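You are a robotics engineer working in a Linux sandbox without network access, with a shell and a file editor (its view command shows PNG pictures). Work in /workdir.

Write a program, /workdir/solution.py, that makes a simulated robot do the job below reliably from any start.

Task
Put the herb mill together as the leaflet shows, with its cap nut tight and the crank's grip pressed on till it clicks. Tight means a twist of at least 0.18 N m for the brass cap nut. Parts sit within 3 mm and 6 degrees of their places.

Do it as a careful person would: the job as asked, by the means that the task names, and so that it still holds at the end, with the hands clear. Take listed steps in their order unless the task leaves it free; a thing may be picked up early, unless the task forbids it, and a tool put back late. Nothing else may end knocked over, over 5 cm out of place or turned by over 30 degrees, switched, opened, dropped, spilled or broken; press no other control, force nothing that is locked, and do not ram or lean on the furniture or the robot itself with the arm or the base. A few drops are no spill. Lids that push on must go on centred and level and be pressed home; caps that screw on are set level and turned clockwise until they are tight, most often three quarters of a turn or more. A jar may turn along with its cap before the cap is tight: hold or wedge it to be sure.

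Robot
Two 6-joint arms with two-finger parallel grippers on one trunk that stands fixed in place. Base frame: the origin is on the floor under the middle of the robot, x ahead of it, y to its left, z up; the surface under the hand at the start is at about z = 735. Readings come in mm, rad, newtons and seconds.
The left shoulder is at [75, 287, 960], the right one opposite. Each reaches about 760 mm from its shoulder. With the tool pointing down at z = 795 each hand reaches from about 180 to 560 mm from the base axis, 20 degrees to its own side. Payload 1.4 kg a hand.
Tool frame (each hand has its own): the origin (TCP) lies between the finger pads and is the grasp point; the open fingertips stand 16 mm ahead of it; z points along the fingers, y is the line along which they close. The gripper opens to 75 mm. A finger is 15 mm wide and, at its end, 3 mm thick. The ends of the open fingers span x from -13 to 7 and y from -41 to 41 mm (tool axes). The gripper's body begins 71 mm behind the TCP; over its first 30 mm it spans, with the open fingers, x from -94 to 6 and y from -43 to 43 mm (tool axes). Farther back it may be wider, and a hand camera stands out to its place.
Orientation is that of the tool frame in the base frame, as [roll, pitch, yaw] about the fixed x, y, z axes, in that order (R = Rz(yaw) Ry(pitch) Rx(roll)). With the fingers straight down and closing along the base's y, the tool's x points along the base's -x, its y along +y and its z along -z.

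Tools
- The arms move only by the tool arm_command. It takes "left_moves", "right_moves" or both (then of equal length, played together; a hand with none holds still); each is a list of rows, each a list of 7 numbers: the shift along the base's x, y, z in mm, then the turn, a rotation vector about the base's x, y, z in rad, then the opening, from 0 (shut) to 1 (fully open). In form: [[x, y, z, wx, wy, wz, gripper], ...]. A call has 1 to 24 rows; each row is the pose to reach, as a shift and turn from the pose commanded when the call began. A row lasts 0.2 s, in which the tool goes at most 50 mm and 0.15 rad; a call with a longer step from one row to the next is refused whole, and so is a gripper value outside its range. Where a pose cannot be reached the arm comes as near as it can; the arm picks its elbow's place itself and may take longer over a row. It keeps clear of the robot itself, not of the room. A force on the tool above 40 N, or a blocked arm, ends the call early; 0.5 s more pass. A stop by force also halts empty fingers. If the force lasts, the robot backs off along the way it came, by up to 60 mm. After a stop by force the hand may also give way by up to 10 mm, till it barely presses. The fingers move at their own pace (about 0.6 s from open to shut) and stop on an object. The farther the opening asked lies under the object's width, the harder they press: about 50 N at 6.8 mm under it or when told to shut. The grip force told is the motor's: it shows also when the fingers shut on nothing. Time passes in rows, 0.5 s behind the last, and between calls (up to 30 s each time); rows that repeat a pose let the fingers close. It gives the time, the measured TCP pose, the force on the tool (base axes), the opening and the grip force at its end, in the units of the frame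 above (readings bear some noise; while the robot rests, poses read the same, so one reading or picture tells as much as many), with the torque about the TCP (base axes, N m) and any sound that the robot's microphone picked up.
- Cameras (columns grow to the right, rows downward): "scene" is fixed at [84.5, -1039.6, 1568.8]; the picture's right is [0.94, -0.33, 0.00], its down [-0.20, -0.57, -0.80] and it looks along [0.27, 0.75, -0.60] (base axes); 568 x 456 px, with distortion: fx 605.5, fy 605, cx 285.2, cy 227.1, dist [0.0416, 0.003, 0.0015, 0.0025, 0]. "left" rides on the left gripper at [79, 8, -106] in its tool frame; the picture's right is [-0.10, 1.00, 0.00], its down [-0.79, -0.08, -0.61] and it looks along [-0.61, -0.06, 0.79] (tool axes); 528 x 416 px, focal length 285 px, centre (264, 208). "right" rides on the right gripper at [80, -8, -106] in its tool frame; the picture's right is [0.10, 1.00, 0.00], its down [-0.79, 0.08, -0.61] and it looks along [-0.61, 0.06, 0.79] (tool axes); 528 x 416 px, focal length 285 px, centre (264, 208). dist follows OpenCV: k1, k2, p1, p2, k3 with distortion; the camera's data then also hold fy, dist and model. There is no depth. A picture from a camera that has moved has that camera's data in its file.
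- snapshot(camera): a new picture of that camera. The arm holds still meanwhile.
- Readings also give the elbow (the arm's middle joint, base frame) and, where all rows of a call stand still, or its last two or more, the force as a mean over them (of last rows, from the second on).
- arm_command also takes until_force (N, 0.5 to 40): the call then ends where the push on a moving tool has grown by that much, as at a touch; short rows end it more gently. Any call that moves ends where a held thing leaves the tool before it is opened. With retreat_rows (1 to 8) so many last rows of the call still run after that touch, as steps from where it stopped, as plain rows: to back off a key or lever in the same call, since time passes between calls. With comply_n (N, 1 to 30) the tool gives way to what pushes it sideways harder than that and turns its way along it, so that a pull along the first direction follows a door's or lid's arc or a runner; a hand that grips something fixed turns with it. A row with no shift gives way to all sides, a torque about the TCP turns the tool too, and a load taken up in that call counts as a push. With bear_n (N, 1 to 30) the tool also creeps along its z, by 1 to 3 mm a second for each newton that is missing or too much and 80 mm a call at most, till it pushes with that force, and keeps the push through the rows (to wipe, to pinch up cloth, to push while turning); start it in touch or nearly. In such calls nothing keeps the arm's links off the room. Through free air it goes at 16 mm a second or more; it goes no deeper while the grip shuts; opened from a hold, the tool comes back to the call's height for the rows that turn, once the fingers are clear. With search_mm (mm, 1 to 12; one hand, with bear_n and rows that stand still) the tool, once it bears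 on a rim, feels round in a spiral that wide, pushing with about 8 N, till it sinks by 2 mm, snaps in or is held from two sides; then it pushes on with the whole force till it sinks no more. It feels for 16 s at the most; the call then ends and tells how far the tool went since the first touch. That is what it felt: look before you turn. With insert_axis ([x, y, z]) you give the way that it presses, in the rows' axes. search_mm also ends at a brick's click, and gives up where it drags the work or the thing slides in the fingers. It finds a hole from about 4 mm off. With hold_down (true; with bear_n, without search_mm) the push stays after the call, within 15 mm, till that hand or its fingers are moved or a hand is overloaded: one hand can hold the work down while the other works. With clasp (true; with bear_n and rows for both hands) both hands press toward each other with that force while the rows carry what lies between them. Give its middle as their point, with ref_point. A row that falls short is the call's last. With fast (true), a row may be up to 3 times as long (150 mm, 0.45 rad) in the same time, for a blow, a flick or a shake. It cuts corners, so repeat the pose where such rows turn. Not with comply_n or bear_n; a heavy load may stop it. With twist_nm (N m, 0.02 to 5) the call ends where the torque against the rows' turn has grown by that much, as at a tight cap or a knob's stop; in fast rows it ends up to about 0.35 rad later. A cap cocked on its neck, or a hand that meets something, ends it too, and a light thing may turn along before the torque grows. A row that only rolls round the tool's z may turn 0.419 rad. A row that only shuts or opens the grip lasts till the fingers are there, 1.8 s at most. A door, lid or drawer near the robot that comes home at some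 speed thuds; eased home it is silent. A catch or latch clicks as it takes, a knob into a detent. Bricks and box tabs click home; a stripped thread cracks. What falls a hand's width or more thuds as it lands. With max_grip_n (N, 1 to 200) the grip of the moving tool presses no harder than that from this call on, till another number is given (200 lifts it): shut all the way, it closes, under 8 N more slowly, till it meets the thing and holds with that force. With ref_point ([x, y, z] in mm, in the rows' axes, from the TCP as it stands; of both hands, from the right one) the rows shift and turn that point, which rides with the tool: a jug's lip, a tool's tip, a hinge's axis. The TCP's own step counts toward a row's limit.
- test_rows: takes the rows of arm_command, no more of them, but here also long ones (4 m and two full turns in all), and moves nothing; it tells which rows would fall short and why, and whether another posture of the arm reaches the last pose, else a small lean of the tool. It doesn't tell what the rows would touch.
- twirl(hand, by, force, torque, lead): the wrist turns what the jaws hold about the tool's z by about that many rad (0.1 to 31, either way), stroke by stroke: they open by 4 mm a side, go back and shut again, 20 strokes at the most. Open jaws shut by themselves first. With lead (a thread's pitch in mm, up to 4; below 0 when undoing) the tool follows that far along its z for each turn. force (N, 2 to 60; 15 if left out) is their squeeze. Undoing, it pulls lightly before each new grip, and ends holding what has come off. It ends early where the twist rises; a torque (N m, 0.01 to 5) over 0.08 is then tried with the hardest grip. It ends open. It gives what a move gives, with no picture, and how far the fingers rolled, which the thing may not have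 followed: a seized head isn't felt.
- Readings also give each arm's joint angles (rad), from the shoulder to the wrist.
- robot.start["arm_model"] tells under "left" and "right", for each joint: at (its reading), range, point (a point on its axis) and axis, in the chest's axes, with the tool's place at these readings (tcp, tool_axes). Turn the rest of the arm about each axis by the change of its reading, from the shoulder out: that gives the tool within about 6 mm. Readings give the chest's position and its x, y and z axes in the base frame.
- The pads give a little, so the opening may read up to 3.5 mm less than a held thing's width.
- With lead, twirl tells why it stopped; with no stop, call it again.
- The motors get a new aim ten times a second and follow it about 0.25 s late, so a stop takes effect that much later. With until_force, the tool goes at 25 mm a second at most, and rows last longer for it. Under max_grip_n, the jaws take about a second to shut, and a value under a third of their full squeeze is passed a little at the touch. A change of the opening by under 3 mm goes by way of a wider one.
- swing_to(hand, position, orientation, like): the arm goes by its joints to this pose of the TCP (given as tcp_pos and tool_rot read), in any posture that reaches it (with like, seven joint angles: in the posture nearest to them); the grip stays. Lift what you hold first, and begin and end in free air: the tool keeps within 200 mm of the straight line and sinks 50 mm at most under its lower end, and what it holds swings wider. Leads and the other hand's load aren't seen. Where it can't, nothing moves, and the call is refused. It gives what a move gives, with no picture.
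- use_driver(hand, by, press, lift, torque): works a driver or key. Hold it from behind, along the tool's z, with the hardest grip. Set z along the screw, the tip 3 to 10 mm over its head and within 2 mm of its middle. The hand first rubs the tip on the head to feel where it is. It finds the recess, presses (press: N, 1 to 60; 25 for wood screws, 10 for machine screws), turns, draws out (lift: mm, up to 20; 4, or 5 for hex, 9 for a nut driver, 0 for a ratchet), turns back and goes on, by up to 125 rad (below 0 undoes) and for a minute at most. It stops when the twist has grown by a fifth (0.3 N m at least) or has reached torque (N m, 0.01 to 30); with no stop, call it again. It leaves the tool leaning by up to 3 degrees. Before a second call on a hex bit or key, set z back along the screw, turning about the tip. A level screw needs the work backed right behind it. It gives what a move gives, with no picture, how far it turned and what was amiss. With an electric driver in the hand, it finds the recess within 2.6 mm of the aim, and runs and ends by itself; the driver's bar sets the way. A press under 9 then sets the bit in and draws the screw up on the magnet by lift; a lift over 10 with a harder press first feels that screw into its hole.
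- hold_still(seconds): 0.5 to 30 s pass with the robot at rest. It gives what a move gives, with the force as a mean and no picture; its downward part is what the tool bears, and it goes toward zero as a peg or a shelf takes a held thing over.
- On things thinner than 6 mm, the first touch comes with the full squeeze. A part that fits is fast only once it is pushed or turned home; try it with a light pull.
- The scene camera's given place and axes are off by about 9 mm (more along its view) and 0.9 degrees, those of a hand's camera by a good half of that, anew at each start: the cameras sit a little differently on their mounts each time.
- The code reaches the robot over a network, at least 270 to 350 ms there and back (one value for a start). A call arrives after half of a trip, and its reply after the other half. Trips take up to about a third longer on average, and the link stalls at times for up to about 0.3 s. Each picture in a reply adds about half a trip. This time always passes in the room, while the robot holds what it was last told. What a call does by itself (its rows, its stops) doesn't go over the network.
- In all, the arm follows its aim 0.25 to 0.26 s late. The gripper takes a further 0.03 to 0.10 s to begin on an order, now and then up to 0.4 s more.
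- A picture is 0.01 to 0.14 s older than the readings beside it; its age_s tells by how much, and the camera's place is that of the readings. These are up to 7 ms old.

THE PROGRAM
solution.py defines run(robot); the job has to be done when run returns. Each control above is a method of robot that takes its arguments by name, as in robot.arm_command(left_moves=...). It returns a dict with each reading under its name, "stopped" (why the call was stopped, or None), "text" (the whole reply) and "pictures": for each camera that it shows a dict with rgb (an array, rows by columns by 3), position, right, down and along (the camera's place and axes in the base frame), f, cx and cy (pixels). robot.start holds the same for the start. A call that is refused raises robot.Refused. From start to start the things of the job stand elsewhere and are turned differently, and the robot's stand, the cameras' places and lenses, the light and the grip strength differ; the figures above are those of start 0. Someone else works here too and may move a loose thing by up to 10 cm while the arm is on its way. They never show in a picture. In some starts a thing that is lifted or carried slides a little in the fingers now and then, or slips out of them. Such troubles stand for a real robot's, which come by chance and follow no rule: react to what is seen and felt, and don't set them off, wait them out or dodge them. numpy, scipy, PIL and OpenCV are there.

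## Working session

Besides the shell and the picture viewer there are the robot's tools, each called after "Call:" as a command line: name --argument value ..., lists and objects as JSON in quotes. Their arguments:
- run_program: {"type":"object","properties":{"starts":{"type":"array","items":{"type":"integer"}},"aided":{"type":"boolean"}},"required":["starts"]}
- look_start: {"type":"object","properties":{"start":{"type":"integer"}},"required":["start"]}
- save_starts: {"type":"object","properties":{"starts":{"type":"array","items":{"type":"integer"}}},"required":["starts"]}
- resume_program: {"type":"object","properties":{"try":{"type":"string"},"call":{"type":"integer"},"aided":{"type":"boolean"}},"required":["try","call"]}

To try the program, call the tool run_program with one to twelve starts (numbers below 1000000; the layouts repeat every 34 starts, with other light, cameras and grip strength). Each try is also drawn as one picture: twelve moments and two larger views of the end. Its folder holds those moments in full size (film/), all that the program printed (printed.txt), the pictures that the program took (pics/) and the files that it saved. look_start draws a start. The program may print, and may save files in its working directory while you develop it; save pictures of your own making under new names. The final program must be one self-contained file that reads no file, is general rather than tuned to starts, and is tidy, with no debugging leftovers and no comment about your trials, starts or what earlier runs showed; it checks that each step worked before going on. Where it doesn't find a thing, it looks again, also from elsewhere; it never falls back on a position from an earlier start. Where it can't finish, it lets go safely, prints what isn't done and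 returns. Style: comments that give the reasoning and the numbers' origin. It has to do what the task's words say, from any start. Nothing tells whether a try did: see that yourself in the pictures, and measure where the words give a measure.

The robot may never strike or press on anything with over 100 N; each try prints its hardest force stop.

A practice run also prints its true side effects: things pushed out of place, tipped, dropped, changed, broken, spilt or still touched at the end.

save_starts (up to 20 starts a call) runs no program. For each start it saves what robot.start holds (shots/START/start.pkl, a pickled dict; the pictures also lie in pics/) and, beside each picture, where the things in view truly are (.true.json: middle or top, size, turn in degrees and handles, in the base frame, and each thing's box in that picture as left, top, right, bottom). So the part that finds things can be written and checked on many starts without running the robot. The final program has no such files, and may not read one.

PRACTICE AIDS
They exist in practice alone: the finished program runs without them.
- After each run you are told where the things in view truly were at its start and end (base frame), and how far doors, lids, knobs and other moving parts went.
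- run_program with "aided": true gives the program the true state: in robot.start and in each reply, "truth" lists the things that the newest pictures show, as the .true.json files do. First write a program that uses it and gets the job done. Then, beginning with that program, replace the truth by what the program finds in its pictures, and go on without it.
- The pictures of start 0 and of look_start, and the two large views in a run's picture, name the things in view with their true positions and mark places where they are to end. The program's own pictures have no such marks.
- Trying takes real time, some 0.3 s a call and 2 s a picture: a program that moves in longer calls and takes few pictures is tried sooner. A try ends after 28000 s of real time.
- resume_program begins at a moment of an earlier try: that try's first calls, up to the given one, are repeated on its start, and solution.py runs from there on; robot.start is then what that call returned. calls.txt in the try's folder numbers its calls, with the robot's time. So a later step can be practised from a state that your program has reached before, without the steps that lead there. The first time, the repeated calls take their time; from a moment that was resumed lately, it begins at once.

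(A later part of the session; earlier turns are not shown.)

```bash
cd /workdir; cat src/e_view.py src/f_calib.py
```

```text
# ---------------------------------------------------------------------------
# Seeing: a shape's edges are laid over a picture and its pose is moved till they fit.
# ---------------------------------------------------------------------------

def spread(sideways, height, tilt, spin):
    """How well a pose is known, as the inverse variances of a nudge: mm, mm, degrees, degrees."""
    return np.diag(np.r_[sideways, sideways, height, np.radians([tilt, tilt, spin])] ** -2.0)


class View:
    """A hand camera's picture, with the arm's readings at that time."""

    def __init__(self, arm, picture):
        self.arm, self.motor = arm, arm.motor
        self.rgb = np.asarray(picture["rgb"])
        self.focal, self.centre = picture["f"], np.array([picture["cx"], picture["cy"]])
        # The square root evens out the contrast between light and shade.
        self.image = cv2.GaussianBlur(np.sqrt(self.rgb.astype(np.float32)) * 16, (0, 0), 0.6)
        self.pieces = hand_pieces(arm.opening)
        self.blockers = []      # (shape, pose) of other things that may hide an edge
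        self.update()

    def update(self):
        """Places the camera as the arm's calibration now has it."""
        self.tool = forward(self.arm.base, true_joints(self.motor, self.arm.errors))
        self.camera = self.tool @ self.arm.mount

    @property
    def eye(self):
        return self.camera[:3, 3]

    def project(self, points):
        local = apply(inv(self.camera), points)
        return self.centre + self.focal * local[..., :2] / np.maximum(local[..., 2:], 1)

    def ray(self, pixel):
        return unit(np.r_[(pixel - self.centre) / self.focal, 1]) @ self.camera[:3, :3].T

    @cached_property
    def hulls(self):
        stand = apply(inv(self.tool), list(itertools.product(*STAND.T)))
        return [ConvexHull(piece).equations for piece in self.pieces + [stand]]

    def add_hand(self, arm):
        """The other hand hides things too."""
        self.hulls = self.hulls + [ConvexHull(apply(inv(self.tool) @ arm.tool, piece)).equations for piece in hand_pieces(arm.opening)]

    def shows(self, points):
        """Which points lie in the picture and aren't behind the hand or another thing."""
        pixels = self.project(points)
        shown = ((pixels > 4) & (pixels < np.array(self.rgb.shape[1::-1]) - 4)).all(-1)
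        ends, eye = apply(inv(self.tool), points), self.arm.mount[:3, 3]
        for planes in self.hulls:
            start, rate = planes[:, :3] @ eye + planes[:, 3] - 0.8, (ends - eye) @ planes[:, :3].T
            crossing = -start / np.where(np.abs(rate) < 1e-9, 1e-9, rate)
            enter, leave = np.where(rate < 0, crossing, 0).max(1), np.where(rate >= 0, crossing, 1).min(1)
            shown &= enter >= np.minimum(leave, 1)
        for shape, T in self.blockers:
            shown[shown] = ~shape.hides(apply(inv(T), points[shown]), apply(inv(T), self.eye))
        return shown

    def outline(self, shape, T):
        """A shape's visible edge points (in its own frame) and their planes' normals."""
        points, normals = shape.contour(apply(inv(T), self.eye))
        shown = self.shows(apply(T, points))
        return points[shown], normals[shown]

    def across(self, T, normals):
        return unit((normals @ T[:3, :3].T @ self.camera[:3, :3])[:, :2])

    def edges(self, pixels, across, reach):
        """Per point, how far along `across` the likeliest edge lies, and how clear it is (0 to 1)."""
        steps = np.arange(-reach - 1, reach + 1.01, 0.5)
        lines = pixels[:, None] + steps[:, None] * across[:, None] - 0.5
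        strip = 0
        for aside in (-1, 0, 1):
            spots = (lines + aside * (across[:, ::-1] * [1, -1])[:, None]).astype(np.float32)
            strip = strip + cv2.remap(self.image, spots, None, cv2.INTER_CUBIC, borderMode=cv2.BORDER_REPLICATE) / 3
        slope = norm(strip[:, 2:] - strip[:, :-2])
        before, here, after = slope[:, :-2], slope[:, 1:-1], slope[:, 2:]
        peak = (here >= before) & (here > after)
        offset = np.where(peak, steps[2:-2] + 0.25 * (before - after) / np.minimum(before - 2 * here + after, -1e-6), 0)
        clear = peak * here / (here + 8)
        best = np.arange(len(pixels)), (clear * np.exp(-0.5 * (offset / (0.6 * reach)) ** 2)).argmax(1)
        return offset[best], clear[best]

    @cached_property
    def edge_maps(self):
        """For 12 directions, how clearly an edge runs across that direction at each pixel."""
        gx, gy = cv2.Scharr(self.image, -1, 1, 0) / 32, cv2.Scharr(self.image, -1, 0, 1) / 32
        xx, xy, yy = (gx * gx).sum(2), (gx * gy).sum(2), (gy * gy).sum(2)
        slopes = [np.sqrt(np.maximum(xx * c * c + 2 * xy * c * s + yy * s * s, 0))
                  for c, s in [(float(np.cos(a)), float(np.sin(a))) for a in np.arange(12) * np.pi / 12]]
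        maps = []
        for k in range(12):
            excess = np.maximum(slopes[k] - slopes[k - 6], 0)
            maps.append(np.pad(cv2.GaussianBlur(excess / (excess + 5) * 255, (0, 0), 1.0).astype(np.uint8), 64))
        return np.array(maps)

    def slide(self, shape, T, reach):
        """Slides a shape's outline by up to `reach` pixels to where most edges lie under it.
        Gives the match (0 to 1) and the pose shifted across the line of sight."""
        points, normals = self.outline(shape, T)
        if len(points) < 12:
            return 0.0, T
        pick = np.linspace(0, len(points) - 1, min(len(points), 160)).astype(int)
        pixels = self.project(apply(T, points[pick]))
        ways = np.round(heading(self.across(T, normals[pick])) / 15).astype(int) % 12
        total = np.zeros((2 * reach + 1,) * 2, np.float32)
        for (col, row), way in zip(pixels.astype(int) + 64 - reach, ways):
            total += self.edge_maps[way, row:row + 2 * reach + 1, col:col + 2 * reach + 1]
        row, col = np.unravel_index(total.argmax(), total.shape)
        middle = apply(T, points.mean(0))
        ray = self.ray(self.project(middle) + [col - reach, row - reach])
        return total.max() / 255 / len(pick), shifted(T, self.eye + ray * norm(middle - self.eye) - middle)

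    def fit(self, shape, T, known, reaches=(4, 3, 2, 1.5, 1.5), expected=None):
        """Moves a pose till the shape's edges lie on those of the picture; `known` holds it near
        the expected pose. Gives the pose, the share of the outline that fits, and what this
        picture alone says about a nudge from it (normal equations `weight`, `pull`)."""
        expected = T if expected is None else expected
        fit = SimpleNamespace(pose=T, share=0.0, length=0.0, weight=np.zeros((6, 6)), pull=np.zeros(6), view=self)
        stretch = 0.0
        for count, reach in enumerate(reaches):
            if count % 2 == 0:
                points, normals = self.outline(shape, fit.pose)
            if len(points) < 10:
                break
            placed, across = apply(fit.pose, points), self.across(fit.pose, normals)
            spokes = placed - placed.mean(0)
            placed = placed + stretch * spokes
            offset, clear = self.edges(self.project(placed), across, reach)
            local = apply(inv(self.camera), placed)
            scale = self.focal / local[:, 2:]
            slope = np.c_[across, -(across * local[:, :2]).sum(1) / local[:, 2]] * scale @ self.camera[:3, :3].T
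            rows = np.c_[slope, np.cross(placed - fit.pose[:3, 3], slope), (slope * spokes).sum(1)]
            # Neighbouring points err alike: 8 pixels of outline count as one reading, good to 0.3 pixels.
            span = shape.spacing * scale[:, 0]
            weights = clear / (1 + (offset / (0.3 * reach)) ** 2) * span / 8 / 0.3 ** 2
            weight, pull = (rows.T * weights) @ rows, (rows.T * weights) @ offset
            # Blur and glare make an outline up to 0.3 pixels too wide or narrow, so its size is
            # left a little free; otherwise it would be taken for a change in distance.
            stiffness = (0.002 + 0.25 / np.mean(norm(spokes) * scale[:, 0])) ** -2
            own, shared, rest = weight[6, 6] + stiffness, weight[6, :6], pull[6] - stiffness * stretch
            fit.weight, pull = weight[:6, :6] - np.outer(shared, shared) / own, pull[:6] - shared * rest / own
            step = np.linalg.solve(fit.weight + known, pull + known @ gap(expected, fit.pose))
            growth = (rest - shared @ step) / own
            fit.pose, fit.pull, stretch = nudged(fit.pose, step), pull - fit.weight @ step, stretch + growth
            fit.length = span.sum()
            fit.share = np.mean(np.minimum(clear / 0.4, 1) * (np.abs(offset - rows @ np.r_[step, growth]) < 0.7))
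        return fit

    def seek(self, shape, T, known, reach, depths=(0,), expected=None):
        """Slides a shape to its likeliest place, at several distances, and fits it there. After a
        short reach, a fit that stays near T is preferred."""
        points = apply(T, self.outline(shape, T)[0])
        large = len(points) and np.ptp(self.project(points), axis=0).max() > 200
        sight = unit(points.mean(0) - self.eye) if len(points) else UP
        slides = sorted((self.slide(shape, shifted(T, sight * far), reach) for far in depths), key=lambda found: -found[0])
        starts = [(start, 0) for _, start in slides[:2] if reach] + [(T, 0.06)] * (reach <= 10)
        reaches = (9, 7, 5, 4) * bool(large and reach > 10) + (4, 3, 3, 2, 2, 1.5, 1.5)
        fits = [(self.fit(shape, start, known, reaches, T if expected is None else expected), bonus) for start, bonus in starts]
        return max(fits, key=lambda found: found[0].share + found[1])[0]


# ---------------------------------------------------------------------------
# Calibration. The readings are off by a few degrees and the cameras sit loosely. Both errors
# stay the same within a start, so they follow from seeing the same things from several poses.
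# ---------------------------------------------------------------------------

ERROR_SIZES = np.radians([1.0, 1.3, 1.4, 2.2, 1.4, 1.8, 0.001, 0.3, 0.4, 0.8, 0.001, 0.001])     # offsets, sags


class Thing:
    """A part at one place, with the pictures that show it there."""

    def __init__(self, part, T, known=spread(200, 8, 10, 60)):
        self.part, self.pose, self.sightings = part, T, []
        self.guess, self.known = T, known       # unless told otherwise: on the table, the board or its edge

    @property
    def middle(self):
        return apply(self.pose, self.part.middle)

    def saw(self, fit):
        """Keeps a fit, in the camera's axes. The arm model leaves the camera's place open by
        0.6 mm and 0.15 degrees, which is added to the fit's own doubt."""
        back = inv(fit.view.camera)
        axes = np.kron(np.eye(2), back[:3, :3])
        local = back @ fit.pose
        doubt = axes @ np.linalg.inv(fit.weight + spread(100, 100, 60, 60)) @ axes.T
        lever = np.eye(6)
        lever[:3, 3:] = np.cross(local[:3, 3], np.eye(3))
        shake = lever @ np.linalg.inv(spread(0.6, 0.6, 0.15, 0.15)) @ lever.T
        self.sightings.append(SimpleNamespace(
            arm=fit.view.arm, motor=fit.view.motor, local=local, lean=doubt @ axes @ fit.pull,
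            scale=np.linalg.cholesky(np.linalg.inv(doubt + shake)).T))


def find_mount(view):
    """Places the camera on its hand by the open fingers' outline. It may sit 15 mm from where
    it is said to be, but is turned by only half a degree."""
    arm, shape = view.arm, finger_edges(view.arm.opening)
    view.hulls = []
    sight = unit(view.tool[:3, 3] - view.eye)
    tries = sorted((view.slide(shape, shifted(view.tool, sight * far), 40) for far in np.arange(-16, 16.1, 1.5)),
                   key=lambda found: -found[0])
    fit = max((view.fit(shape, T, spread(8, 8, 0.3, 0.3), (4, 3, 3, 2, 2, 1.5, 1.5)) for _, T in tries[:3]),
              key=lambda fit: fit.share)
    del view.hulls
    if fit.share > 0.6:
        arm.mount = arm.mount_seen = inv(fit.pose) @ view.camera
        view.update()
    return fit.share > 0.6


def adjust(arms, things, rounds=3):
    """Finds the joint errors, camera mounts and poses of things that agree best with all
    sightings (Gauss-Newton; a sighting that disagrees with the rest counts less)."""
    things = [thing for thing in things if thing.sightings]
    seen = [(k, s) for k, thing in enumerate(things) for s in thing.sightings]
    which, side = np.array([k for k, _ in seen]), np.array([arms.index(s.arm) for _, s in seen])
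    motor, local, lean, scale = (np.array([getattr(s, key) for _, s in seen]) for key in ("motor", "local", "lean", "scale"))
    bases, rows = np.array([arm.base for arm in arms])[side], np.arange(len(seen))

    def misfit(step):
        """The sightings' residuals if all arms (18 numbers) and all things (6) take this step."""
        errors = np.array([arm.errors for arm in arms])[side] + step[:12]
        mounts = np.array([pose(step[12:15], rodrigues(step[15:18])) @ arm.mount for arm in arms])[side]
        poses = nudged(np.array([thing.pose for thing in things]), step[18:])[which]
        cameras = forward(bases, true_joints(motor, errors)) @ mounts
        return (scale @ (gap(inv(cameras) @ poses, local) - lean)[..., None])[..., 0]

    for _ in range(rounds):
        residual = misfit(np.zeros(24))
        slopes = np.stack([(misfit(1e-5 * step) - residual) / 1e-5 for step in np.eye(24)], -1)
        J = np.zeros((len(seen), 6, 36 + 6 * len(things)))
        for k in range(24):
            J[rows, :, 18 * side + k if k < 18 else 18 + 6 * which + k] = slopes[..., k]
        trust = 1 / np.sqrt(1 + (residual ** 2).sum(1) / max(20, 3 * np.median((residual ** 2).sum(1))))
        J, residual = (J * trust[:, None, None]).reshape(6 * len(seen), -1), (residual * trust[:, None]).ravel()
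        # The fingers fix the mount about the TCP.
        known = [np.r_[ERROR_SIZES ** -2.0, spread(0.5, 0.5, 0.4, 0.4).diagonal()] for arm in arms]
        known += [thing.known.diagonal() for thing in things]
        back = [np.r_[USUAL_ERRORS - arm.errors, gap(arm.mount_seen @ inv(arm.mount), np.eye(4))] for arm in arms]
        back += [gap(thing.guess, thing.pose) for thing in things]
        known, back = np.concatenate(known), np.concatenate(back)
        step = np.linalg.solve(J.T @ J + np.diag(known), known * back - J.T @ residual)
        for arm, own in zip(arms, step[:36].reshape(2, 18)):
            arm.errors = arm.errors + own[:12]
            arm.mount = pose(own[12:15], rodrigues(own[15:])) @ arm.mount
        for thing, own in zip(things, step[36:].reshape(-1, 6)):
            thing.pose = nudged(thing.pose, own)
    return norm(misfit(np.zeros(24)))
```

```bash
cd /workdir; cat src/c_arm.py src/g_room.py
```

```text
# ---------------------------------------------------------------------------
# The arms. Lengths and ranges are those of the arm model, with both arms' angles
# counted the same way round and the fifth from its middle.
# ---------------------------------------------------------------------------

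BASES = {"left": np.array([60.0, 300.0, 0.0]), "right": np.array([60.0, -300.0, 0.0])}
SHOULDER, UPPER_ARM, FOREARM, WRIST = (20.0, 960.0), 264.0, (-60.0, 245.0), 74.0
WRIST_TO_TCP = np.array([44.0, 0.0, 166.25])
JOINT_LOW = np.array([-2.58, -1.536, 0.035, -1.536, -1.536, -2.059])
JOINT_HIGH = np.array([2.58, 2.059, 3.054, 1.536, 1.536, 2.059])
DRAG = np.array([7, 16, 10, 8, 7, 8]) / 1000    # rad by which friction makes a joint trail its aim
STIFFNESS = np.array([80, 55, 55, 10, 10, 10]) * 1000      # N mm a radian, from each joint's lag under a load
PLAY = 0.0027      # rad to either side, in the first joint, which gravity doesn't hold against its gear
USUAL_ERRORS = np.radians([0, 0, -0.4, 0.4, 0, 0, 0, 0.45, 0.6, 2.0, 0, 0])      # see true_joints


def links(base, joints):
    """The frames at the shoulder, the elbow, the forearm's end, the wrist and the TCP."""
    a = np.moveaxis(np.degrees(joints), -1, 0)
    shoulder = pose(base) @ turned(2, a[0]) @ at(SHOULDER[0], 0, SHOULDER[1]) @ turned(1, a[1])
    elbow = shoulder @ at(z=UPPER_ARM) @ turned(1, a[2])
    forearm = elbow @ at(FOREARM[0], 0, FOREARM[1]) @ turned(1, a[3])
    wrist = forearm @ at(z=WRIST) @ turned(0, a[4]) @ turned(2, a[5])
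    return shoulder, elbow, forearm, wrist, wrist @ pose(WRIST_TO_TCP)


def forward(base, joints):
    return links(base, joints)[-1]


def inverse(base, T):
    """The joint angles for a tool pose, with the elbow up; NaN where it is out of reach."""
    wrist = apply(T, -WRIST_TO_TCP) - base
    swivel = np.arctan2(wrist[..., 1], wrist[..., 0])
    M = turned(2, -np.degrees(swivel)) @ T
    pitch = np.arctan2(M[..., 0, 2], M[..., 2, 2])
    out = norm(wrist[..., :2]) - SHOULDER[0] - WRIST * np.sin(pitch)
    up = wrist[..., 2] - SHOULDER[1] - WRIST * np.cos(pitch)
    length = np.hypot(*FOREARM)
    cos = (out ** 2 + up ** 2 - UPPER_ARM ** 2 - length ** 2) / (2 * UPPER_ARM * length)
    bend = np.arccos(np.where(np.abs(cos) <= 1, cos, np.nan))
    shoulder = np.arctan2(out, up) - np.arctan2(length * np.sin(bend), UPPER_ARM + length * np.cos(bend))
    elbow = bend - np.arctan2(*FOREARM)
    return np.stack([swivel, shoulder, elbow, wrap(pitch - shoulder - elbow, 2 * np.pi),
                     np.arcsin(np.clip(-M[..., 1, 2], -1, 1)), np.arctan2(M[..., 1, 0], M[..., 1, 1])], -1)


def levers(motor):
    """How far the hand stands out from each joint that bears its weight, per 400 mm."""
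    upper, fore, hand = np.moveaxis(np.cumsum(motor[..., 1:4], -1), -1, 0)
    third = (WRIST + 50 * np.cos(motor[..., 4])) * np.sin(hand)
    second = third + FOREARM[0] * np.cos(fore) + FOREARM[1] * np.sin(fore)
    return np.stack([0 * hand, second + UPPER_ARM * np.sin(upper), second, third, 0 * hand, 0 * hand], -1) / 400


def true_joints(motor, errors):
    """errors: each joint's offset from its motor's reading, then its sag under load."""
    return motor + errors[..., :6] + errors[..., 6:12] * levers(motor)


class Trouble(Exception):
    """A step did not work out."""


class Slip(Trouble):
    """The held part has left the fingers."""


class Arm:
    """One arm. It is steered in true poses and joint angles; `errors` and `mount`, which the
    cameras measure, link these to what the motors read."""

    def __init__(self, robot, hand):
        self.robot, self.hand, self.base = robot, hand, BASES[hand]
        self.errors = USUAL_ERRORS
        self.drag = np.array([-DRAG, DRAG])     # per joint, when it runs backward and forward
        self.doubt = np.tile([[1.0, 0.5], [0.5, 1.0]], (6, 1, 1)) * 0.008 ** 2      # the drag's covariance
        self.grip, self.held, self.hold = 1.0, None, None       # hold: the held part's pose in the tool frame
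        self.anchor = None      # the hold as the hand's own camera gave it
        self.width = 0.0        # the opening at which the part was taken
        self.clicked = False    # has a catch been heard since then?
        self.load, self.borne = 0.0, np.zeros(6)        # N that the aims allow for, and their lead for it
        self.adrift = True      # rows count from the last command; is that unknown?
        self.swivel = 0.0       # the first joint's angle behind its play
        self.read(robot.start)
        self.aim = self.motor.copy()
        picture = robot.start["pictures"][hand]
        axes = np.c_[picture["right"], picture["down"], picture["along"]]
        camera = pose(picture["position"], Rotation.from_matrix(axes).as_matrix())
        self.mount = self.mount_seen = inv(self.reading) @ camera

    def read(self, reply):
        self.reply = reply
        turn = Rotation.from_euler("xyz", reply[self.hand + "_tool_rot"]).as_matrix()
        self.reading = pose(reply[self.hand + "_tcp_pos"], turn)
        self.motor = inverse(self.base, self.reading)
        self.motor[0] = self.swivel = np.clip(self.swivel, self.motor[0] - PLAY, self.motor[0] + PLAY)
        self.opening = reply[self.hand + "_opening"]
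        self.force = np.array(reply[self.hand + "_force"])
        self.clicked |= any(sound in str(reply.get("heard")) for sound in ("snap", "click"))
        return reply

    @property
    def joints(self):
        return true_joints(self.motor, self.errors)

    @property
    def tool(self):
        return forward(self.base, self.joints)

    def motor_for(self, joints):
        motor = joints
        for _ in range(3):
            motor = motor + joints - true_joints(motor, self.errors)
        return motor

    def slack(self, joints):
        """How far, in rad, the nearest joint is from its end, or the elbow from straight."""
        motor = self.motor_for(joints)
        low = np.maximum(JOINT_LOW, [-9, -9, 0.55, -9, -1.3, -9])
        high = np.minimum(JOINT_HIGH, [9, 9, 2.75, 9, 1.3, 9])
        return np.nan_to_num(np.minimum(motor - low, high - motor).min(-1), nan=-1)

    def bearing(self, motor):
        """How far the aims must lead for the soft joints to bear the load."""
        heights = forward(self.base, motor + 1e-5 * np.eye(7, 6))[:, 2, 3]
        return self.load * (heights[:6] - heights[6]) / 1e-5 / STIFFNESS

    def send(self, aims, **options):
        """Plays motor aims, one a row. A call that is stopped ends the play."""
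        for first in range(0, len(aims), 20):
            part = np.clip(aims[first:first + 20], JOINT_LOW, JOINT_HIGH)
            rows = gap(forward(self.base, part), forward(self.base, self.aim))
            rows = np.c_[rows, np.full(len(rows), self.grip)].tolist()
            self.read(self.robot.arm_command(**{self.hand + "_moves": rows}, **options))
            self.aim = part[-1]
            halted = self.reply["stopped"] or any("out of reach" in key for key in self.reply)
            if halted:
                self.aim, self.adrift = self.motor.copy(), True
            if self.held and not self.grip and (self.opening < self.width / 2 or "left the tool" in str(halted)):
                raise Slip(f"the {self.held.name} slipped out of the fingers")
            if halted:
                return False
        return True

    def follow(self, path, pace=30.0, free=True, **options):
        """Runs through true joint angles at up to `pace` mm a row, easing in and out. The aim
        leads each moving joint by its drag; a joint with nothing to do is left to its friction."""
        knots = np.vstack([self.motor, self.motor_for(np.atleast_2d(path))])
        idle = np.abs(knots - self.motor).max(0) < 0.002
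        knots[:, idle] = self.motor[idle]
        fine = np.vstack([np.linspace(a, b, 8, endpoint=False) for a, b in zip(knots, knots[1:])] + [knots[-1]])
        tools = forward(self.base, fine)
        steps = gap(tools[1:], tools[:-1])
        length = np.r_[0, np.cumsum(np.maximum(norm(steps[:, :3]), 330 * norm(steps[:, 3:])) + 1e-6)]
        count = int(length[-1] / pace) + 4
        speeds = np.minimum(np.minimum(np.arange(1, count + 1) / 2, np.arange(count, 0, -1) ** 2 / 12), 1)
        marks = np.cumsum(speeds) / speeds.sum() * length[-1]
        motors = np.stack([np.interp(marks, length, column) for column in fine.T], -1)
        aims, lead, pivot, way = [], self.aim - self.motor, self.motor.copy(), np.zeros(6)
        rest = (lead - self.borne + self.drag.mean(0)) / 2
        for motor in motors:
            moving = np.abs(motor - pivot) > 0.001
            way = np.where(moving, np.sign(motor - pivot), way)
            pivot = np.where(moving, motor, pivot)
            self.borne = self.bearing(motor)
            wanted = np.where(way == 0, rest, self.drag[(way > 0) * 1, np.arange(6)]) + self.borne
            lead = lead + np.clip(wanted - lead, -0.015, 0.015)
            aims.append(motor + lead)
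        aims += list(motors[-1] + span(lead, wanted + 1e-6, 0.03)[1:])
        start = self.motor
        if way[0]:
            self.swivel = motors[:, 0].min() if way[0] > 0 else motors[:, 0].max()
        done = self.send(np.array(aims), **options)
        # The drag changes with the posture, mostly alike for both ways (a Kalman filter).
        self.doubt += np.array([[1, 0.85], [0.85, 1]]) * (0.001 ** 2 + (0.012 * np.ptp(knots[:, 1:4], axis=0).max()) ** 2)
        for joint in np.nonzero((way != 0) & (np.abs(self.motor - start) > 0.0005))[0] if done and free else ():
            doubt, side = self.doubt[joint], int(way[joint] > 0)
            gain = doubt[side] / (doubt[side, side] + (0.0015 if pace < 5 else 0.003) ** 2)
            self.drag[:, joint] += gain * np.clip(motors[-1] - self.motor, -0.03, 0.03)[joint]
            doubt -= np.outer(gain, doubt[side])
        # An idle joint that crept was led too far that way.
        crept = np.where((way == 0) & (np.abs(self.motor - start) > 0.002), self.motor - start, 0)
        self.drag -= 0.7 * np.clip(crept, -0.02, 0.02) * (done and free)
        if done and free and np.abs(crept).max() > 0.006:
            say("crept", self.hand, crept * 1000)
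        return done

    def line(self, target, pace=15.0, **options):
        """Takes the tool straight to a pose."""
        tool = self.tool
        path = inverse(self.base, nudged(tool, np.linspace(0, 1, 7)[1:, None] * gap(target, tool)))
        if np.isnan(path).any():
            raise Trouble("a pose is out of reach")
        return self.follow(path, pace, **options)

    # Small moves of all joints together stray by millimetres, as each sticks and slips. For fine
    # work the two wrist joints aim, and then the shoulder alone lowers the hand, on a known arc.

    def steered(self, point, target, free=(1, 3, 4)):
        """The joint angles at which a point in the tool frame is at a target, and how many mm
        a radian of each joint moves that point."""
        joints = self.joints
        for _ in range(4):
            here = apply(forward(self.base, joints), point)
            slopes = (apply(forward(self.base, joints + 1e-5 * np.eye(6)), point) - here) / 1e-5
            joints[list(free)] += np.linalg.solve(slopes[list(free), -len(free):].T, (target - here)[-len(free):])
        return joints, norm(slopes)

    def take_aim(self, point, target, within=0.3):
        """Sets the wrist so that the shoulder's arc leads a point to its target. Friction repeats
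        itself when a joint comes from the same side, so each try takes a run-up."""
        for tries in range(9):
            joints, rates = self.steered(point, target)
            change = (joints - self.joints) * [0, 0, 0, 1, 1, 0]
            change[np.abs(change) * rates < within * (1 + tries / 8)] = 0
            if not change.any():
                return
            goal = self.joints + change
            self.follow([goal - np.where((change == 0) | (change > 0.008), change, 0.008), goal], 1.5)

    def dip(self, point, height, pace=1.5, **options):
        """Lowers or raises a point to a height by the shoulder alone."""
        return self.follow(self.steered(point, height * UP, (1,))[0], pace, **options)

    def poise(self, target, point, rise):
        """Goes to where the shoulder's arc toward a tool pose begins, `rise` above it."""
        joints = inverse(self.base, target)
        reach = norm((apply(target, point) - self.base)[:2]) - SHOULDER[0]
        self.line(forward(self.base, joints - [0, rise / reach, 0, 0, 0, 0]), 5)

    def touch_down(self, target, point, within=0.9):
        """Ends the arc at a tool pose in free air; if the shoulder stops short or long, once more."""
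        goal = apply(target, point)
        for _ in range(4):
            self.take_aim(point, goal, within / 2)
            self.dip(point, goal[2])
            if norm(apply(self.tool, point) - goal) < 1.5 * within:
                break
            within *= 1.2
            self.dip(point, goal[2] + 7)

    def ease(self):
        """Stops pressing on whatever the tool touches."""
        self.borne = self.bearing(self.motor)
        return self.send(span(self.aim, self.motor + self.drag.mean(0) + self.borne, 0.02)[1:])

    def set_grip(self, opening, **options):
        self.grip = float(np.clip(opening / 75, 0, 1))
        return self.send(np.array([self.aim] * 2), **options)

    def resync(self):
        """Rows count from the last command, which is unknown at first and after a stop.
        A swing to where the tool is makes it known."""
        T = self.reading
        self.aim = inverse(self.base, T)
        with suppress(self.robot.Refused):      # too near the other arm: it is tried again before the next long move
            self.read(self.robot.swing_to(hand=self.hand, position=T[:3, 3].tolist(),
                                          orientation=Rotation.from_matrix(T[:3, :3]).as_euler("xyz").tolist(),
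                                          like=list(self.reply[self.hand + "_joint angles"])))
            self.adrift = False


def tool_at(place, yaw=0.0, pitch=0.0, roll=0.0):
    """A tool pose: fingers down, the camera looking along `yaw`, then leaning by `pitch` so
    that the fingers point that way too, and by `roll` to the side."""
    return pose(place) @ turned(2, yaw) @ turned(0, roll) @ turned(1, 180 - np.asarray(pitch))


# ---------------------------------------------------------------------------
# The room: what stands where, and how the arms get past it.
# ---------------------------------------------------------------------------

@cache
def hand_spheres(opening):
    """Spheres (x, y, z, radius) in the tool frame that cover a hand. The fingertips are bare
    points; farther back the radius adds room for what isn't known exactly."""
    spheres = []
    for piece, step, radius in zip(finger_pieces(opening), (5, 7, 12) * 2, (0, 2, 5) * 2):
        for a, b in ((0, 2), (1, 3)):
            for left, right in span(piece[[a, b]], piece[[a + 4, b + 4]], step * 1.4):
                spheres += [(*point, radius) for point in span(left, right, step)]
    spheres += [(x, y, -78, 14) for x in span(-88, 0, 15) for y in span(-40, 40, 15)]
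    spheres += [(-44, 0, z, 52) for z in (-115, -145)] + [(*point, 16) for point in span((0, 0, -115), (80, 0, -115), 20)]
    return np.array(spheres + [(86, 0, -112, 30)])


def arm_spheres(arm, joints, opening=None, load=None):
    """Centres and radii of spheres that cover an arm, its hand and a load (points in the tool frame)."""
    shoulder, elbow, forearm, wrist, tool = links(arm.base, joints)
    hand = hand_spheres(round(arm.opening if opening is None else opening))
    if load is not None:
        hand = np.vstack([hand, np.c_[load, np.zeros(len(load))]])
    centres = [apply(shoulder, span((0, 0, 130), (0, 0, UPPER_ARM), 70)), apply(elbow, span((-60, 0, 0), (-60, 0, 245), 50)),
               apply(wrist, [(0, 0, 0), (-60, 0, 0)]), apply(tool, hand[:, :3])]
    return np.concatenate(centres, -2), np.r_[np.full(11, 50.0), hand[:, 3]]


def load_of(arm):
    """Points all over the held part, in the tool frame. Under a heavy one the arm sags unevenly."""
    if arm.held:
        points = thinned(arm.held.skin, arm.held.radius / 5)
        return apply(arm.hold, np.vstack([points, points - arm.load * UP]) if arm.load else points)


class Room:
    def __init__(self, arms):
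        self.arms, self.things = arms, {}
        self.reserved = None        # where the mill is to stand

    def ground(self, points):
        """The height of the table or board under points."""
        if BOARD not in self.things:
            return np.full(points.shape[:-1], BOARD_TOP)
        x, y, _ = np.moveaxis(apply(inv(self.things[BOARD].pose), points), -1, 0)
        return TABLE + np.max([height * ((x > x0) & (x < x1) & (y > y0) & (y < y1)) for x0, x1, y0, y1, height in BOARD_BLOCKS], 0)

    def rested(self, part, T):
        """The pose in which a part comes to rest when it is let down from T: it tips for as
        long as its weight sinks."""
        centre, turn = apply(T, part.balance), T[:3, :3]
        ways = np.vstack([np.zeros(3), turned(2, np.arange(0, 360, 30))[:, :3, 0]])
        for step in np.radians([3] * 25 + [1] * 3 + [0.3] * 3):
            turns = rodrigues(step * ways) @ turn
            skin = centre + (part.skin - part.balance) @ np.swapaxes(turns, 1, 2)
            lift = (self.ground(skin) - skin[..., 2]).max(1)
            turn = turns[(lift + 0.05 * step * ways.any(1)).argmin()]
        return pose(centre + lift.min() * UP, turn) @ pose(-part.balance)

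    def height(self, part, T):
        """How far a part is above the ground."""
        skin = apply(T, part.skin)
        return (skin[:, 2] - self.ground(skin)).min()

    def is_flat(self, part, T):
        """Is the ground level under a part and 4 mm around it?"""
        skin = apply(T, part.skin)[:, None] + 4 * turned(2, [0, 90, 180, 270])[:, :3, 0]
        return np.ptp(self.ground(skin)) < 1

    def distance(self, points, parts, reach):
        """From points to the nearest of these parts, or `reach` if that is less."""
        flat = points.reshape(-1, 3)
        nearest = np.full(len(flat), float(reach))
        for part in parts:
            local = apply(inv(self.things[part].pose), flat)
            near = ((local > part.shape.cloud.min(0) - reach) & (local < part.shape.cloud.max(0) + reach)).all(1)
            if near.any():
                nearest[near] = np.minimum(nearest[near], part.shape.distance(local[near]))
        return nearest.reshape(points.shape[:-1])

    def fixed_distance(self, points):
        """From points to the robot's stand and arm columns, and to the wall on its left."""
        x, y, z = np.moveaxis(points, -1, 0)
        stand = norm(points - np.clip(points, *STAND))
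        column = norm(np.stack([x - 60, np.abs(y) - 300, np.maximum(z - 950, 0)], -1)) - 50
        wall = (self.things[BOARD].pose[1, 3] + 595 if BOARD in self.things else 470) - y
        return np.minimum(np.minimum(stand, column), wall)

    def clearance(self, arm, joints, opening=None, load=None, snug=(), skip=(), other=None):
        """The least room around an arm, for each of a stack of joint angles. Toward the ground and
        the `snug` parts, whose places the camera will tell exactly, each mm counts as 4."""
        centres, radii = arm_spheres(arm, joints, opening, load)
        parts = [part for part in self.things if part not in skip]
        exact = np.minimum(centres[..., 2] - TABLE, self.distance(centres, [p for p in parts if p in snug or p is BOARD], 80))
        rough = np.minimum(self.fixed_distance(centres), self.distance(centres, [p for p in parts if p not in snug and p is not BOARD], 80))
        room = np.minimum(4 * (exact - radii), rough - radii - 2).min(-1)
        partner = self.arms[arm is self.arms[0]]
        others = arm_spheres(partner, partner.joints if other is None else other, load=load_of(partner))
        return np.minimum(room, apart((centres, radii), others))

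    def route(self, arm, goal, skip=()):
        """Joint angles that lead to the goal: straight there, or else first up, then over, then down."""
        start, best = arm.joints, (-np.inf, None)
        ends = np.array([start, goal])
        heights = forward(arm.base, ends)[:, 2, 3]
        wanted = min(15, self.clearance(arm, ends, load=load_of(arm), skip=skip).min() - 1)
        for level in [0, *(heights.max() + np.array([0, 20, 45, 75, 110, 150, 200]))]:
            rises = [[raised(arm, end, rise) for rise in span(0, max(0, level - height), 30)] for end, height in zip(ends, heights)]
            knots = np.array(rises[0] + rises[1][::-1])
            if np.isnan(knots).any():
                continue
            path = np.vstack([span(a, b, 0.04) for a, b in zip(knots, knots[1:])])
            room = self.clearance(arm, path, load=load_of(arm), skip=skip)
            tips = forward(arm.base, path)[:, :3, 3]
            aside = np.minimum(norm(tips[:, :2] - tips[0, :2]), norm(tips[:, :2] - tips[-1, :2]))
            spare = (room - np.minimum(15, wanted + aside / 3)).min()
            if spare >= 0:
                return knots[1:]
            best = max(best, (room.min(), knots[1:]), key=lambda found: found[0])
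        if best[0] < min(0, wanted):
            raise Trouble("there is no free way for the arm")
        return best[1]


def apart(first, second):
    """The room between one arm's spheres, in any number of postures, and the other's, less 8 mm.
    Of the small spheres every eighth will do."""
    (a, ra), (b, rb) = [(centres[..., few, :], radii[few]) for centres, radii in (first, second)
                        for few in [(radii > 15) | (np.arange(len(radii)) % 8 == 0)]]
    rooms = [(cdist(some, b) - rb).min(1) - ra for some in a.reshape(-1, *a.shape[-2:])]
    return np.reshape(rooms, a.shape[:-1]).min(-1) - 8


def raised(arm, joints, rise):
    """Joint angles for the tool that much higher; where it can't, it leans outward."""
    T = shifted(forward(arm.base, joints), rise * UP)
    side = np.cross(unit((T[:3, 3] - arm.base) * [1, 1, 0]), UP)
    leans = np.radians(np.arange(0, 61, 4))[:, None]
    found = inverse(arm.base, nudged(T, np.c_[0 * leans * side, leans * side]))
    good = (arm.slack(found) > min(0.05, arm.slack(joints) - 0.01)) & (np.abs(found - joints).max(1) < 1.5)
    return found[good.argmax()] if good.any() else np.full(6, np.nan)
```

```bash
cd /workdir; cat src/h_plan.py src/i_hands.py
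```

```text
# ---------------------------------------------------------------------------
# Planning: which arm holds a part in which way, and where it changes its hold if no
# single hold suits both ends.
# ---------------------------------------------------------------------------

def way_out(tool):
    """Upward, within the plane of the fingers."""
    closing = tool[..., :3, 1]
    return unit(UP - closing * closing[..., 2:])


def park_of(arm):
    return inverse(arm.base, tool_at((200, 1.03 * arm.base[1], 1000)))


def open_for(grip):
    return min(75.0, grip.width + 16)


def pose_costs(room, arm, stations, opening, snug=(), load=None):
    """How awkward it is for an arm to pass through tool poses (one stack for each station on
    the way); infinite where it can't. Near a joint's end or another thing it costs more."""
    joints = inverse(arm.base, np.array(stations))
    slack = arm.slack(joints).min(0)
    cost = np.full(slack.shape, np.inf)
    good = slack > 0.07
    if good.any():
        parked = park_of(room.arms[arm is room.arms[0]])
        free = np.min([room.clearance(arm, each[good], opening, load, snug, other=parked) for each in joints], 0)
        cost[good] = np.where(free > 0, 12 * np.maximum(0.3 - slack[good], 0) + 0.3 * np.maximum(12 - free, 0), np.inf)
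    return cost


SMALL = 25      # a part under this radius is hidden from a watcher who faces the back of a finger


def hold_costs(room, part, T, rise, picking, snug=()):
    """The cost of each hold [arm, spin, grip] on a part at pose T, with the hand coming down
    from `rise` above. To pick, it also needs a look from farther back."""
    thing = room.things[part]
    kept, thing.pose = thing.pose, T
    tools = T @ part.spins[:, None] @ np.array([grip.tool for grip in part.grips])
    openings = np.array([open_for(grip) for grip in part.grips])
    costs = np.zeros((2,) + tools.shape[:2])
    for k, arm in enumerate(room.arms):
        for opening in set(openings):
            some = tools[:, openings == opening]
            stations = [some, shifted(some, rise * way_out(some))] + [some @ at(z=-70)] * picking
            costs[k][:, openings == opening] = pose_costs(room, arm, stations, opening, (part, *snug))
        if picking:
            sight = np.linspace(apply(tools, arm.mount[:3, 3]), apply(T, part.balance), 14)[2:-1]
            others = [other for other in room.things if other not in (part, BOARD)]
            costs[k] += 4 * (np.minimum(room.fixed_distance(sight), room.distance(sight, others, 10)).min(0) < 6)
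        elif part.radius < SMALL:
            costs[k] += 3 * (tools[..., :3, 1] @ unit((T[:3, 3] - room.arms[1 - k].base) * [1, 1, 0])) ** 2
    thing.pose = kept
    return costs + [grip.cost for grip in part.grips]


def overlap(part, T=np.eye(4)):
    """How far the hand rises till its fingers are clear of a part."""
    return np.ptp(apply(T, part.shape.cloud)[:, 2]) * 0.6 + 12


def free_spots(room, part, count=5):
    """Level places with room around them, spread over the board, the handiest first."""
    board = room.things[BOARD].pose
    size = min(part.radius, 85)
    spots = apply(board, [(x, y, 9) for x in span(size - 140, 140 - size, 15) for y in span(-330, 330, 20)])
    others = [other for other in room.things if other not in (part, BOARD)]
    free = np.min([room.distance(spots + UP * z, others, 150) for z in (2, 25, 110)], 0) - size
    fittings = apply(board, [(-27, 313, 9), (-72, -243, 9), (-72, -301, 9)])
    free = np.minimum(np.minimum(free, norm(spots[:, None] - fittings).min(1) - size - 15), spots[:, 0] - size - 175)
    if room.reserved is not None and part is not MILL:
        free = np.minimum(free, norm(spots - room.reserved[:3, 3]) - size - 110)
    cost = np.where(free > 8, np.abs(spots[:, 0] - 330) + 0.4 * np.abs(spots[:, 1]) + 4 * np.maximum(50 - free, 0), np.inf)
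    found = []
    while len(found) < count and np.isfinite(cost.min()):
        found.append(spots[cost.argmin()])
        cost[norm(spots - found[-1]) < 100] = np.inf
    return found


def stops_for(room, part):
    """Poses in which a part may be set down on its way: upright, or lying as it lies now."""
    now = pose(turn=room.things[part].pose[:3, :3])
    turns = [turned(2, yaw) for yaw in range(0, 360 // len(part.spins), 30)]
    if tilt_of(now) > 60:
        turns += [turned(2, yaw) @ now for yaw in range(0, 360, 30)]
    return [room.rested(part, pose(spot) @ turn @ pose(-part.middle)) for spot in free_spots(room, part) for turn in turns]


HOP = 7.0       # setting a part down once more costs as much as a very awkward hold


def plan_hop(room, part, goals, rise, snug=(), allowed=True, shun=0.0):
    """The first hop of the cheapest way to bring a part to one of the goal poses. shun: further
    costs of the holds, for those that have failed."""
    now = room.things[part].pose
    start = hold_costs(room, part, now, overlap(part, now), True) + shun
    ends = [(T, np.where(allowed, hold_costs(room, part, T, rise, False, snug), np.inf)) for T in goals]
    value = [0.0] * len(ends)
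    if min((start.min(1) + cost.min(1)).min() for _, cost in ends) > HOP:
        ends += [(T, hold_costs(room, part, T, overlap(part, T), True)) for T in stops_for(room, part)]
        best = np.array([cost.min(1) for _, cost in ends])
        value = np.where(np.arange(len(ends)) < len(goals), 0, np.inf)
        for _ in range(4):
            onward = (best + value[:, None, None]).min(0)
            value = np.minimum(value, (best + onward).min((1, 2)) + HOP)
    totals = np.array([start.min(1) + cost.min(1) + rest for (_, cost), rest in zip(ends, value)])
    if not np.isfinite(totals.min()):
        raise Trouble(f"no hand can take the {part.name} from where it lies to where it belongs")
    end, side, k = np.unravel_index(totals.argmin(), totals.shape)
    T, cost = ends[end]
    first, last = part.spins[start[side, :, k].argmin()], part.spins[cost[side, :, k].argmin()]
    grip = part.grips[k]
    return SimpleNamespace(arm=room.arms[side], grip=grip, grasp=first @ grip.tool, to=T @ last @ inv(first),
                           final=end < len(goals), cost=totals.min(), choice=(side, start[side, :, k].argmin(), k))


# ---------------------------------------------------------------------------
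# Handling: looking, picking and setting down.
# ---------------------------------------------------------------------------

def lever(source, to):
    """Turns a nudge about one pose's origin into the same nudge about another's."""
    out = np.eye(6)
    out[:3, 3:] = np.cross(to[:3, 3] - source[:3, 3], np.eye(3))
    return out


def hold_known(arm, doubt):
    """A held part can slide along the pads by `doubt` mm and swivel about the line between them,
    but hardly move otherwise."""
    axes = np.kron(np.eye(2), arm.tool[:3, :3].T) @ lever(arm.tool @ arm.hold, arm.tool @ pose(PADS))
    return axes.T @ np.diag(np.r_[doubt, 0.5, doubt, np.radians([1, 1.5 * doubt, 1 + doubt])] ** -2.0) @ axes


def loosen(fit, part):
    """Half hidden by the fingers, a part's distance and tilt come out wrong by up to 3 mm and 2
    degrees, and alike each time. This doubt is added to the fit's own."""
    middle = fit.pose @ pose(part.middle)
    sight = unit(middle[:3, 3] - fit.view.eye)
    doubt = np.linalg.inv(spread(0.1, 0.1, 2, 2))
    doubt[:3, :3] += 3 ** 2 * np.outer(sight, sight)
    share = np.linalg.inv(np.eye(6) + fit.weight @ lever(middle, fit.pose) @ doubt @ lever(middle, fit.pose).T)
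    fit.weight, fit.pull = share @ fit.weight, share @ fit.pull
    return fit


class Hands:
    def __init__(self, robot):
        self.robot = robot
        self.arms = [Arm(robot, hand) for hand in BASES]
        self.room = Room(self.arms)
        self.things = self.room.things
        self.mounted = []
        self.shunned = {}       # per part, further costs of the holds that have been tried

    def look(self, arm):
        return View(arm, self.robot.snapshot(camera=arm.hand)["pictures"][arm.hand])

    def go(self, arm, joints, skip=()):
        """Takes an arm through free air to these joint angles, with the other one out of its way."""
        if np.isnan(joints).any():
            raise Trouble("a pose is out of reach")
        if arm.adrift:
            arm.resync()
        if not arm.follow(self.room.route(arm, joints, (arm.held, *skip)), 30 if arm.held else 42):
            raise Trouble("the arm was stopped on its way")

    def park(self, arm):
        if norm(arm.joints - park_of(arm)) > 0.15:
            self.go(arm, park_of(arm))

    def match(self, view, part, T, known, reach=0, depths=(0,), beside=None, expected=None):
        """Fits a part in a picture, near the pose T, with all other things as possible blockers."""
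        view.blockers = [(other.shape, thing.pose) for other, thing in self.things.items()
                         if other not in (part, BOARD) and (beside is None or other in beside)]
        fit = view.seek(part.shape, T, known, reach, depths, expected)
        note("match", view, part, T, fit)
        return fit

    def relocate(self, arm, part, reach, doubt):
        """Measures a loose part anew, from where the hand is. Its height is known best from
        the ground it lies on, and so is its tilt where that ground is flat."""
        thing, view = self.things[part], self.look(arm)
        flat = self.room.is_flat(part, thing.pose) and self.room.height(part, thing.pose) < 12
        expected = self.room.rested(part, thing.pose) if flat else pose(thing.pose[:3, 3] * [1, 1, 0] + thing.guess[2, 3] * UP, thing.guess[:3, :3])
        known = spread(max(doubt, 4), 2.5, 0.7 if flat else 6, 8 if len(part.spins) < 24 or tilt_of(expected) > 60 else 0.5)
        fit = self.match(view, part, thing.pose, known, reach, np.linspace(-doubt, doubt, 5), expected=expected)
        if fit.share < 0.45:
            raise Trouble(f"the {part.name} is not where it was")
        thing.pose = fit.pose

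    def in_hand(self, arm, first=False):
        """Measures how the part sits between the fingers. Later pictures would only repeat the
        first one's errors, so they count only where the outline fits clearly better elsewhere."""
        view, part = self.look(arm), arm.held
        T, known = view.tool @ arm.anchor, hold_known(arm, 0.8)
        slid = self.match(view, part, T, hold_known(arm, 5), 14, beside=self.mounted)
        fit = self.match(view, part, T, known, beside=self.mounted)
        if slid.share > max(0.6, fit.share + 0.15):
            say("SLID", gap(slid.pose, T) * D6, fit.share, slid.share, true_miss(part))
            fit, known, first = slid, hold_known(arm, 5), True
        if first and fit.share > 0.5:
            loosen(fit, part)
            T = nudged(T, np.linalg.solve(fit.weight + known, fit.weight @ gap(fit.pose, T) + fit.pull))
            arm.hold = arm.anchor = nudged(np.eye(4), gap(inv(view.tool) @ T, np.eye(4)))
        self.things[part].pose = arm.tool @ arm.hold
        return fit

    def pick(self, part, hop):
        """Takes hold of a part and lifts it. Gives False if the plan no longer suits its pose."""
        arm, thing = hop.arm, self.things[part]
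        self.park(self.arms[arm is self.arms[0]])
        arm.grip, planned = 1.0, thing.pose @ hop.grasp
        self.go(arm, inverse(arm.base, planned @ at(z=-70)))
        self.relocate(arm, part, 40, 12)
        tool = thing.pose @ hop.grasp
        say("found off by", gap(tool, planned) * D6)
        if norm(gap(tool, planned)[:2]) > 14 or norm(gap(tool, planned)[3:]) > np.radians(12):
            return False
        arm.grip = open_for(hop.grip) / 75
        arm.line(shifted(tool, overlap(part, thing.pose) * way_out(tool)))
        self.relocate(arm, part, 12, 2)
        tool = thing.pose @ hop.grasp
        arm.poise(tool, PADS, 8)
        self.relocate(arm, part, 8, 1)
        arm.touch_down(thing.pose @ hop.grasp, PADS)
        self.relocate(arm, part, 8, 1)
        off = gap(thing.pose @ hop.grasp, arm.tool) * D6
        arm.set_grip(0, max_grip_n=200)
        if not hop.grip.width - 5 < arm.opening < hop.grip.width + 3:
            raise Trouble(f"the fingers missed the {part.name}")
        # The fingers bring the part to their middle.
        hold = inv(arm.tool) @ thing.pose
        arm.held, arm.width, arm.load, arm.clicked = part, arm.opening, part.weight, False
        arm.hold = arm.anchor = before = shifted(hold, -apply(hold @ hop.grasp, PADS) * [0, 1, 0])
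        arm.line(shifted(arm.tool, (25 + part.weight) * UP), 6 if arm.load else 10, free=not arm.load)
        fit = self.in_hand(arm, first=True)
        say("picked", off, arm.opening, fit.share, gap(arm.hold, before)[:3])
        return True

    def let_go(self, arm, rise):
        part = arm.held
        self.things[part].pose = arm.tool @ arm.hold
        arm.load = 0.0
        arm.ease()
        arm.set_grip(min(75, arm.opening + 12))
        arm.held = None
        arm.line(shifted(arm.tool, rise * way_out(arm.tool)), 10, free=False)

    def set_down(self, arm, T):
        part = arm.held
        self.go(arm, inverse(arm.base, shifted(T, (25 + part.weight) * UP) @ inv(arm.hold)))
        self.in_hand(arm)
        arm.line(shifted(T, (12 + part.weight) * UP) @ inv(arm.hold), 6)
        arm.line(shifted(T, -7 * UP) @ inv(arm.hold), 3, free=False)
        self.let_go(arm, overlap(part, T))
        self.things[part] = Thing(part, self.room.rested(part, self.things[part].pose))

    def put_aside(self, arm):
        """Sets the held part down on the handiest free place."""
        part = arm.held
        stops = np.array([T @ spin for T in stops_for(self.room, part) for spin in part.spins[::2]])
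        tools = stops @ inv(arm.hold)
        kept = self.things.pop(part)
        cost = pose_costs(self.room, arm, [tools, shifted(tools, 35 * UP)], min(75, arm.opening + 12))
        self.things[part] = kept
        if np.isinf(cost.min()):
            raise Trouble(f"there is no free place for the {part.name}")
        self.set_down(arm, stops[(cost + norm(gap(tools, arm.tool)[:, 3:])).argmin()])

    def fetch(self, part, goals, rise, allowed=True):
        """Takes a part in a hold that suits one of the goal poses, setting it down on the way
        as often as that needs. Gives the arm and that pose."""
        for _ in range(6):
            self.find(part)
            shun = self.shunned.setdefault(part, np.zeros((2, len(part.spins), len(part.grips))))
            hop = plan_hop(self.room, part, goals, rise, self.mounted, allowed, shun)
            # Should this hold fail, the next try will be from another side.
            side, spin, k = hop.choice
            shun[side] += 1.5 * np.exp(-norm(gap(part.spins[:, None] @ np.array([grip.tool for grip in part.grips]),
                                                 hop.grasp)[..., 3:]) ** 2 / 0.3)
            say("==", part.name, hop.arm.hand, "lean", hop.grip.lean, "final", hop.final, hop.cost, hop.to[:3, 3])
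            if not self.pick(part, hop):
                continue
            shun[:] = 0
            off = gap(hop.arm.hold @ hop.grasp @ pose(PADS), pose(PADS))
            if hop.final and norm(off[:3]) < 4 and norm(off[3:]) < np.radians(6):
                return hop.arm, hop.to
            self.put_aside(hop.arm) if hop.final else self.set_down(hop.arm, hop.to)
        raise Trouble(f"the {part.name} does not sit well in the fingers")
```

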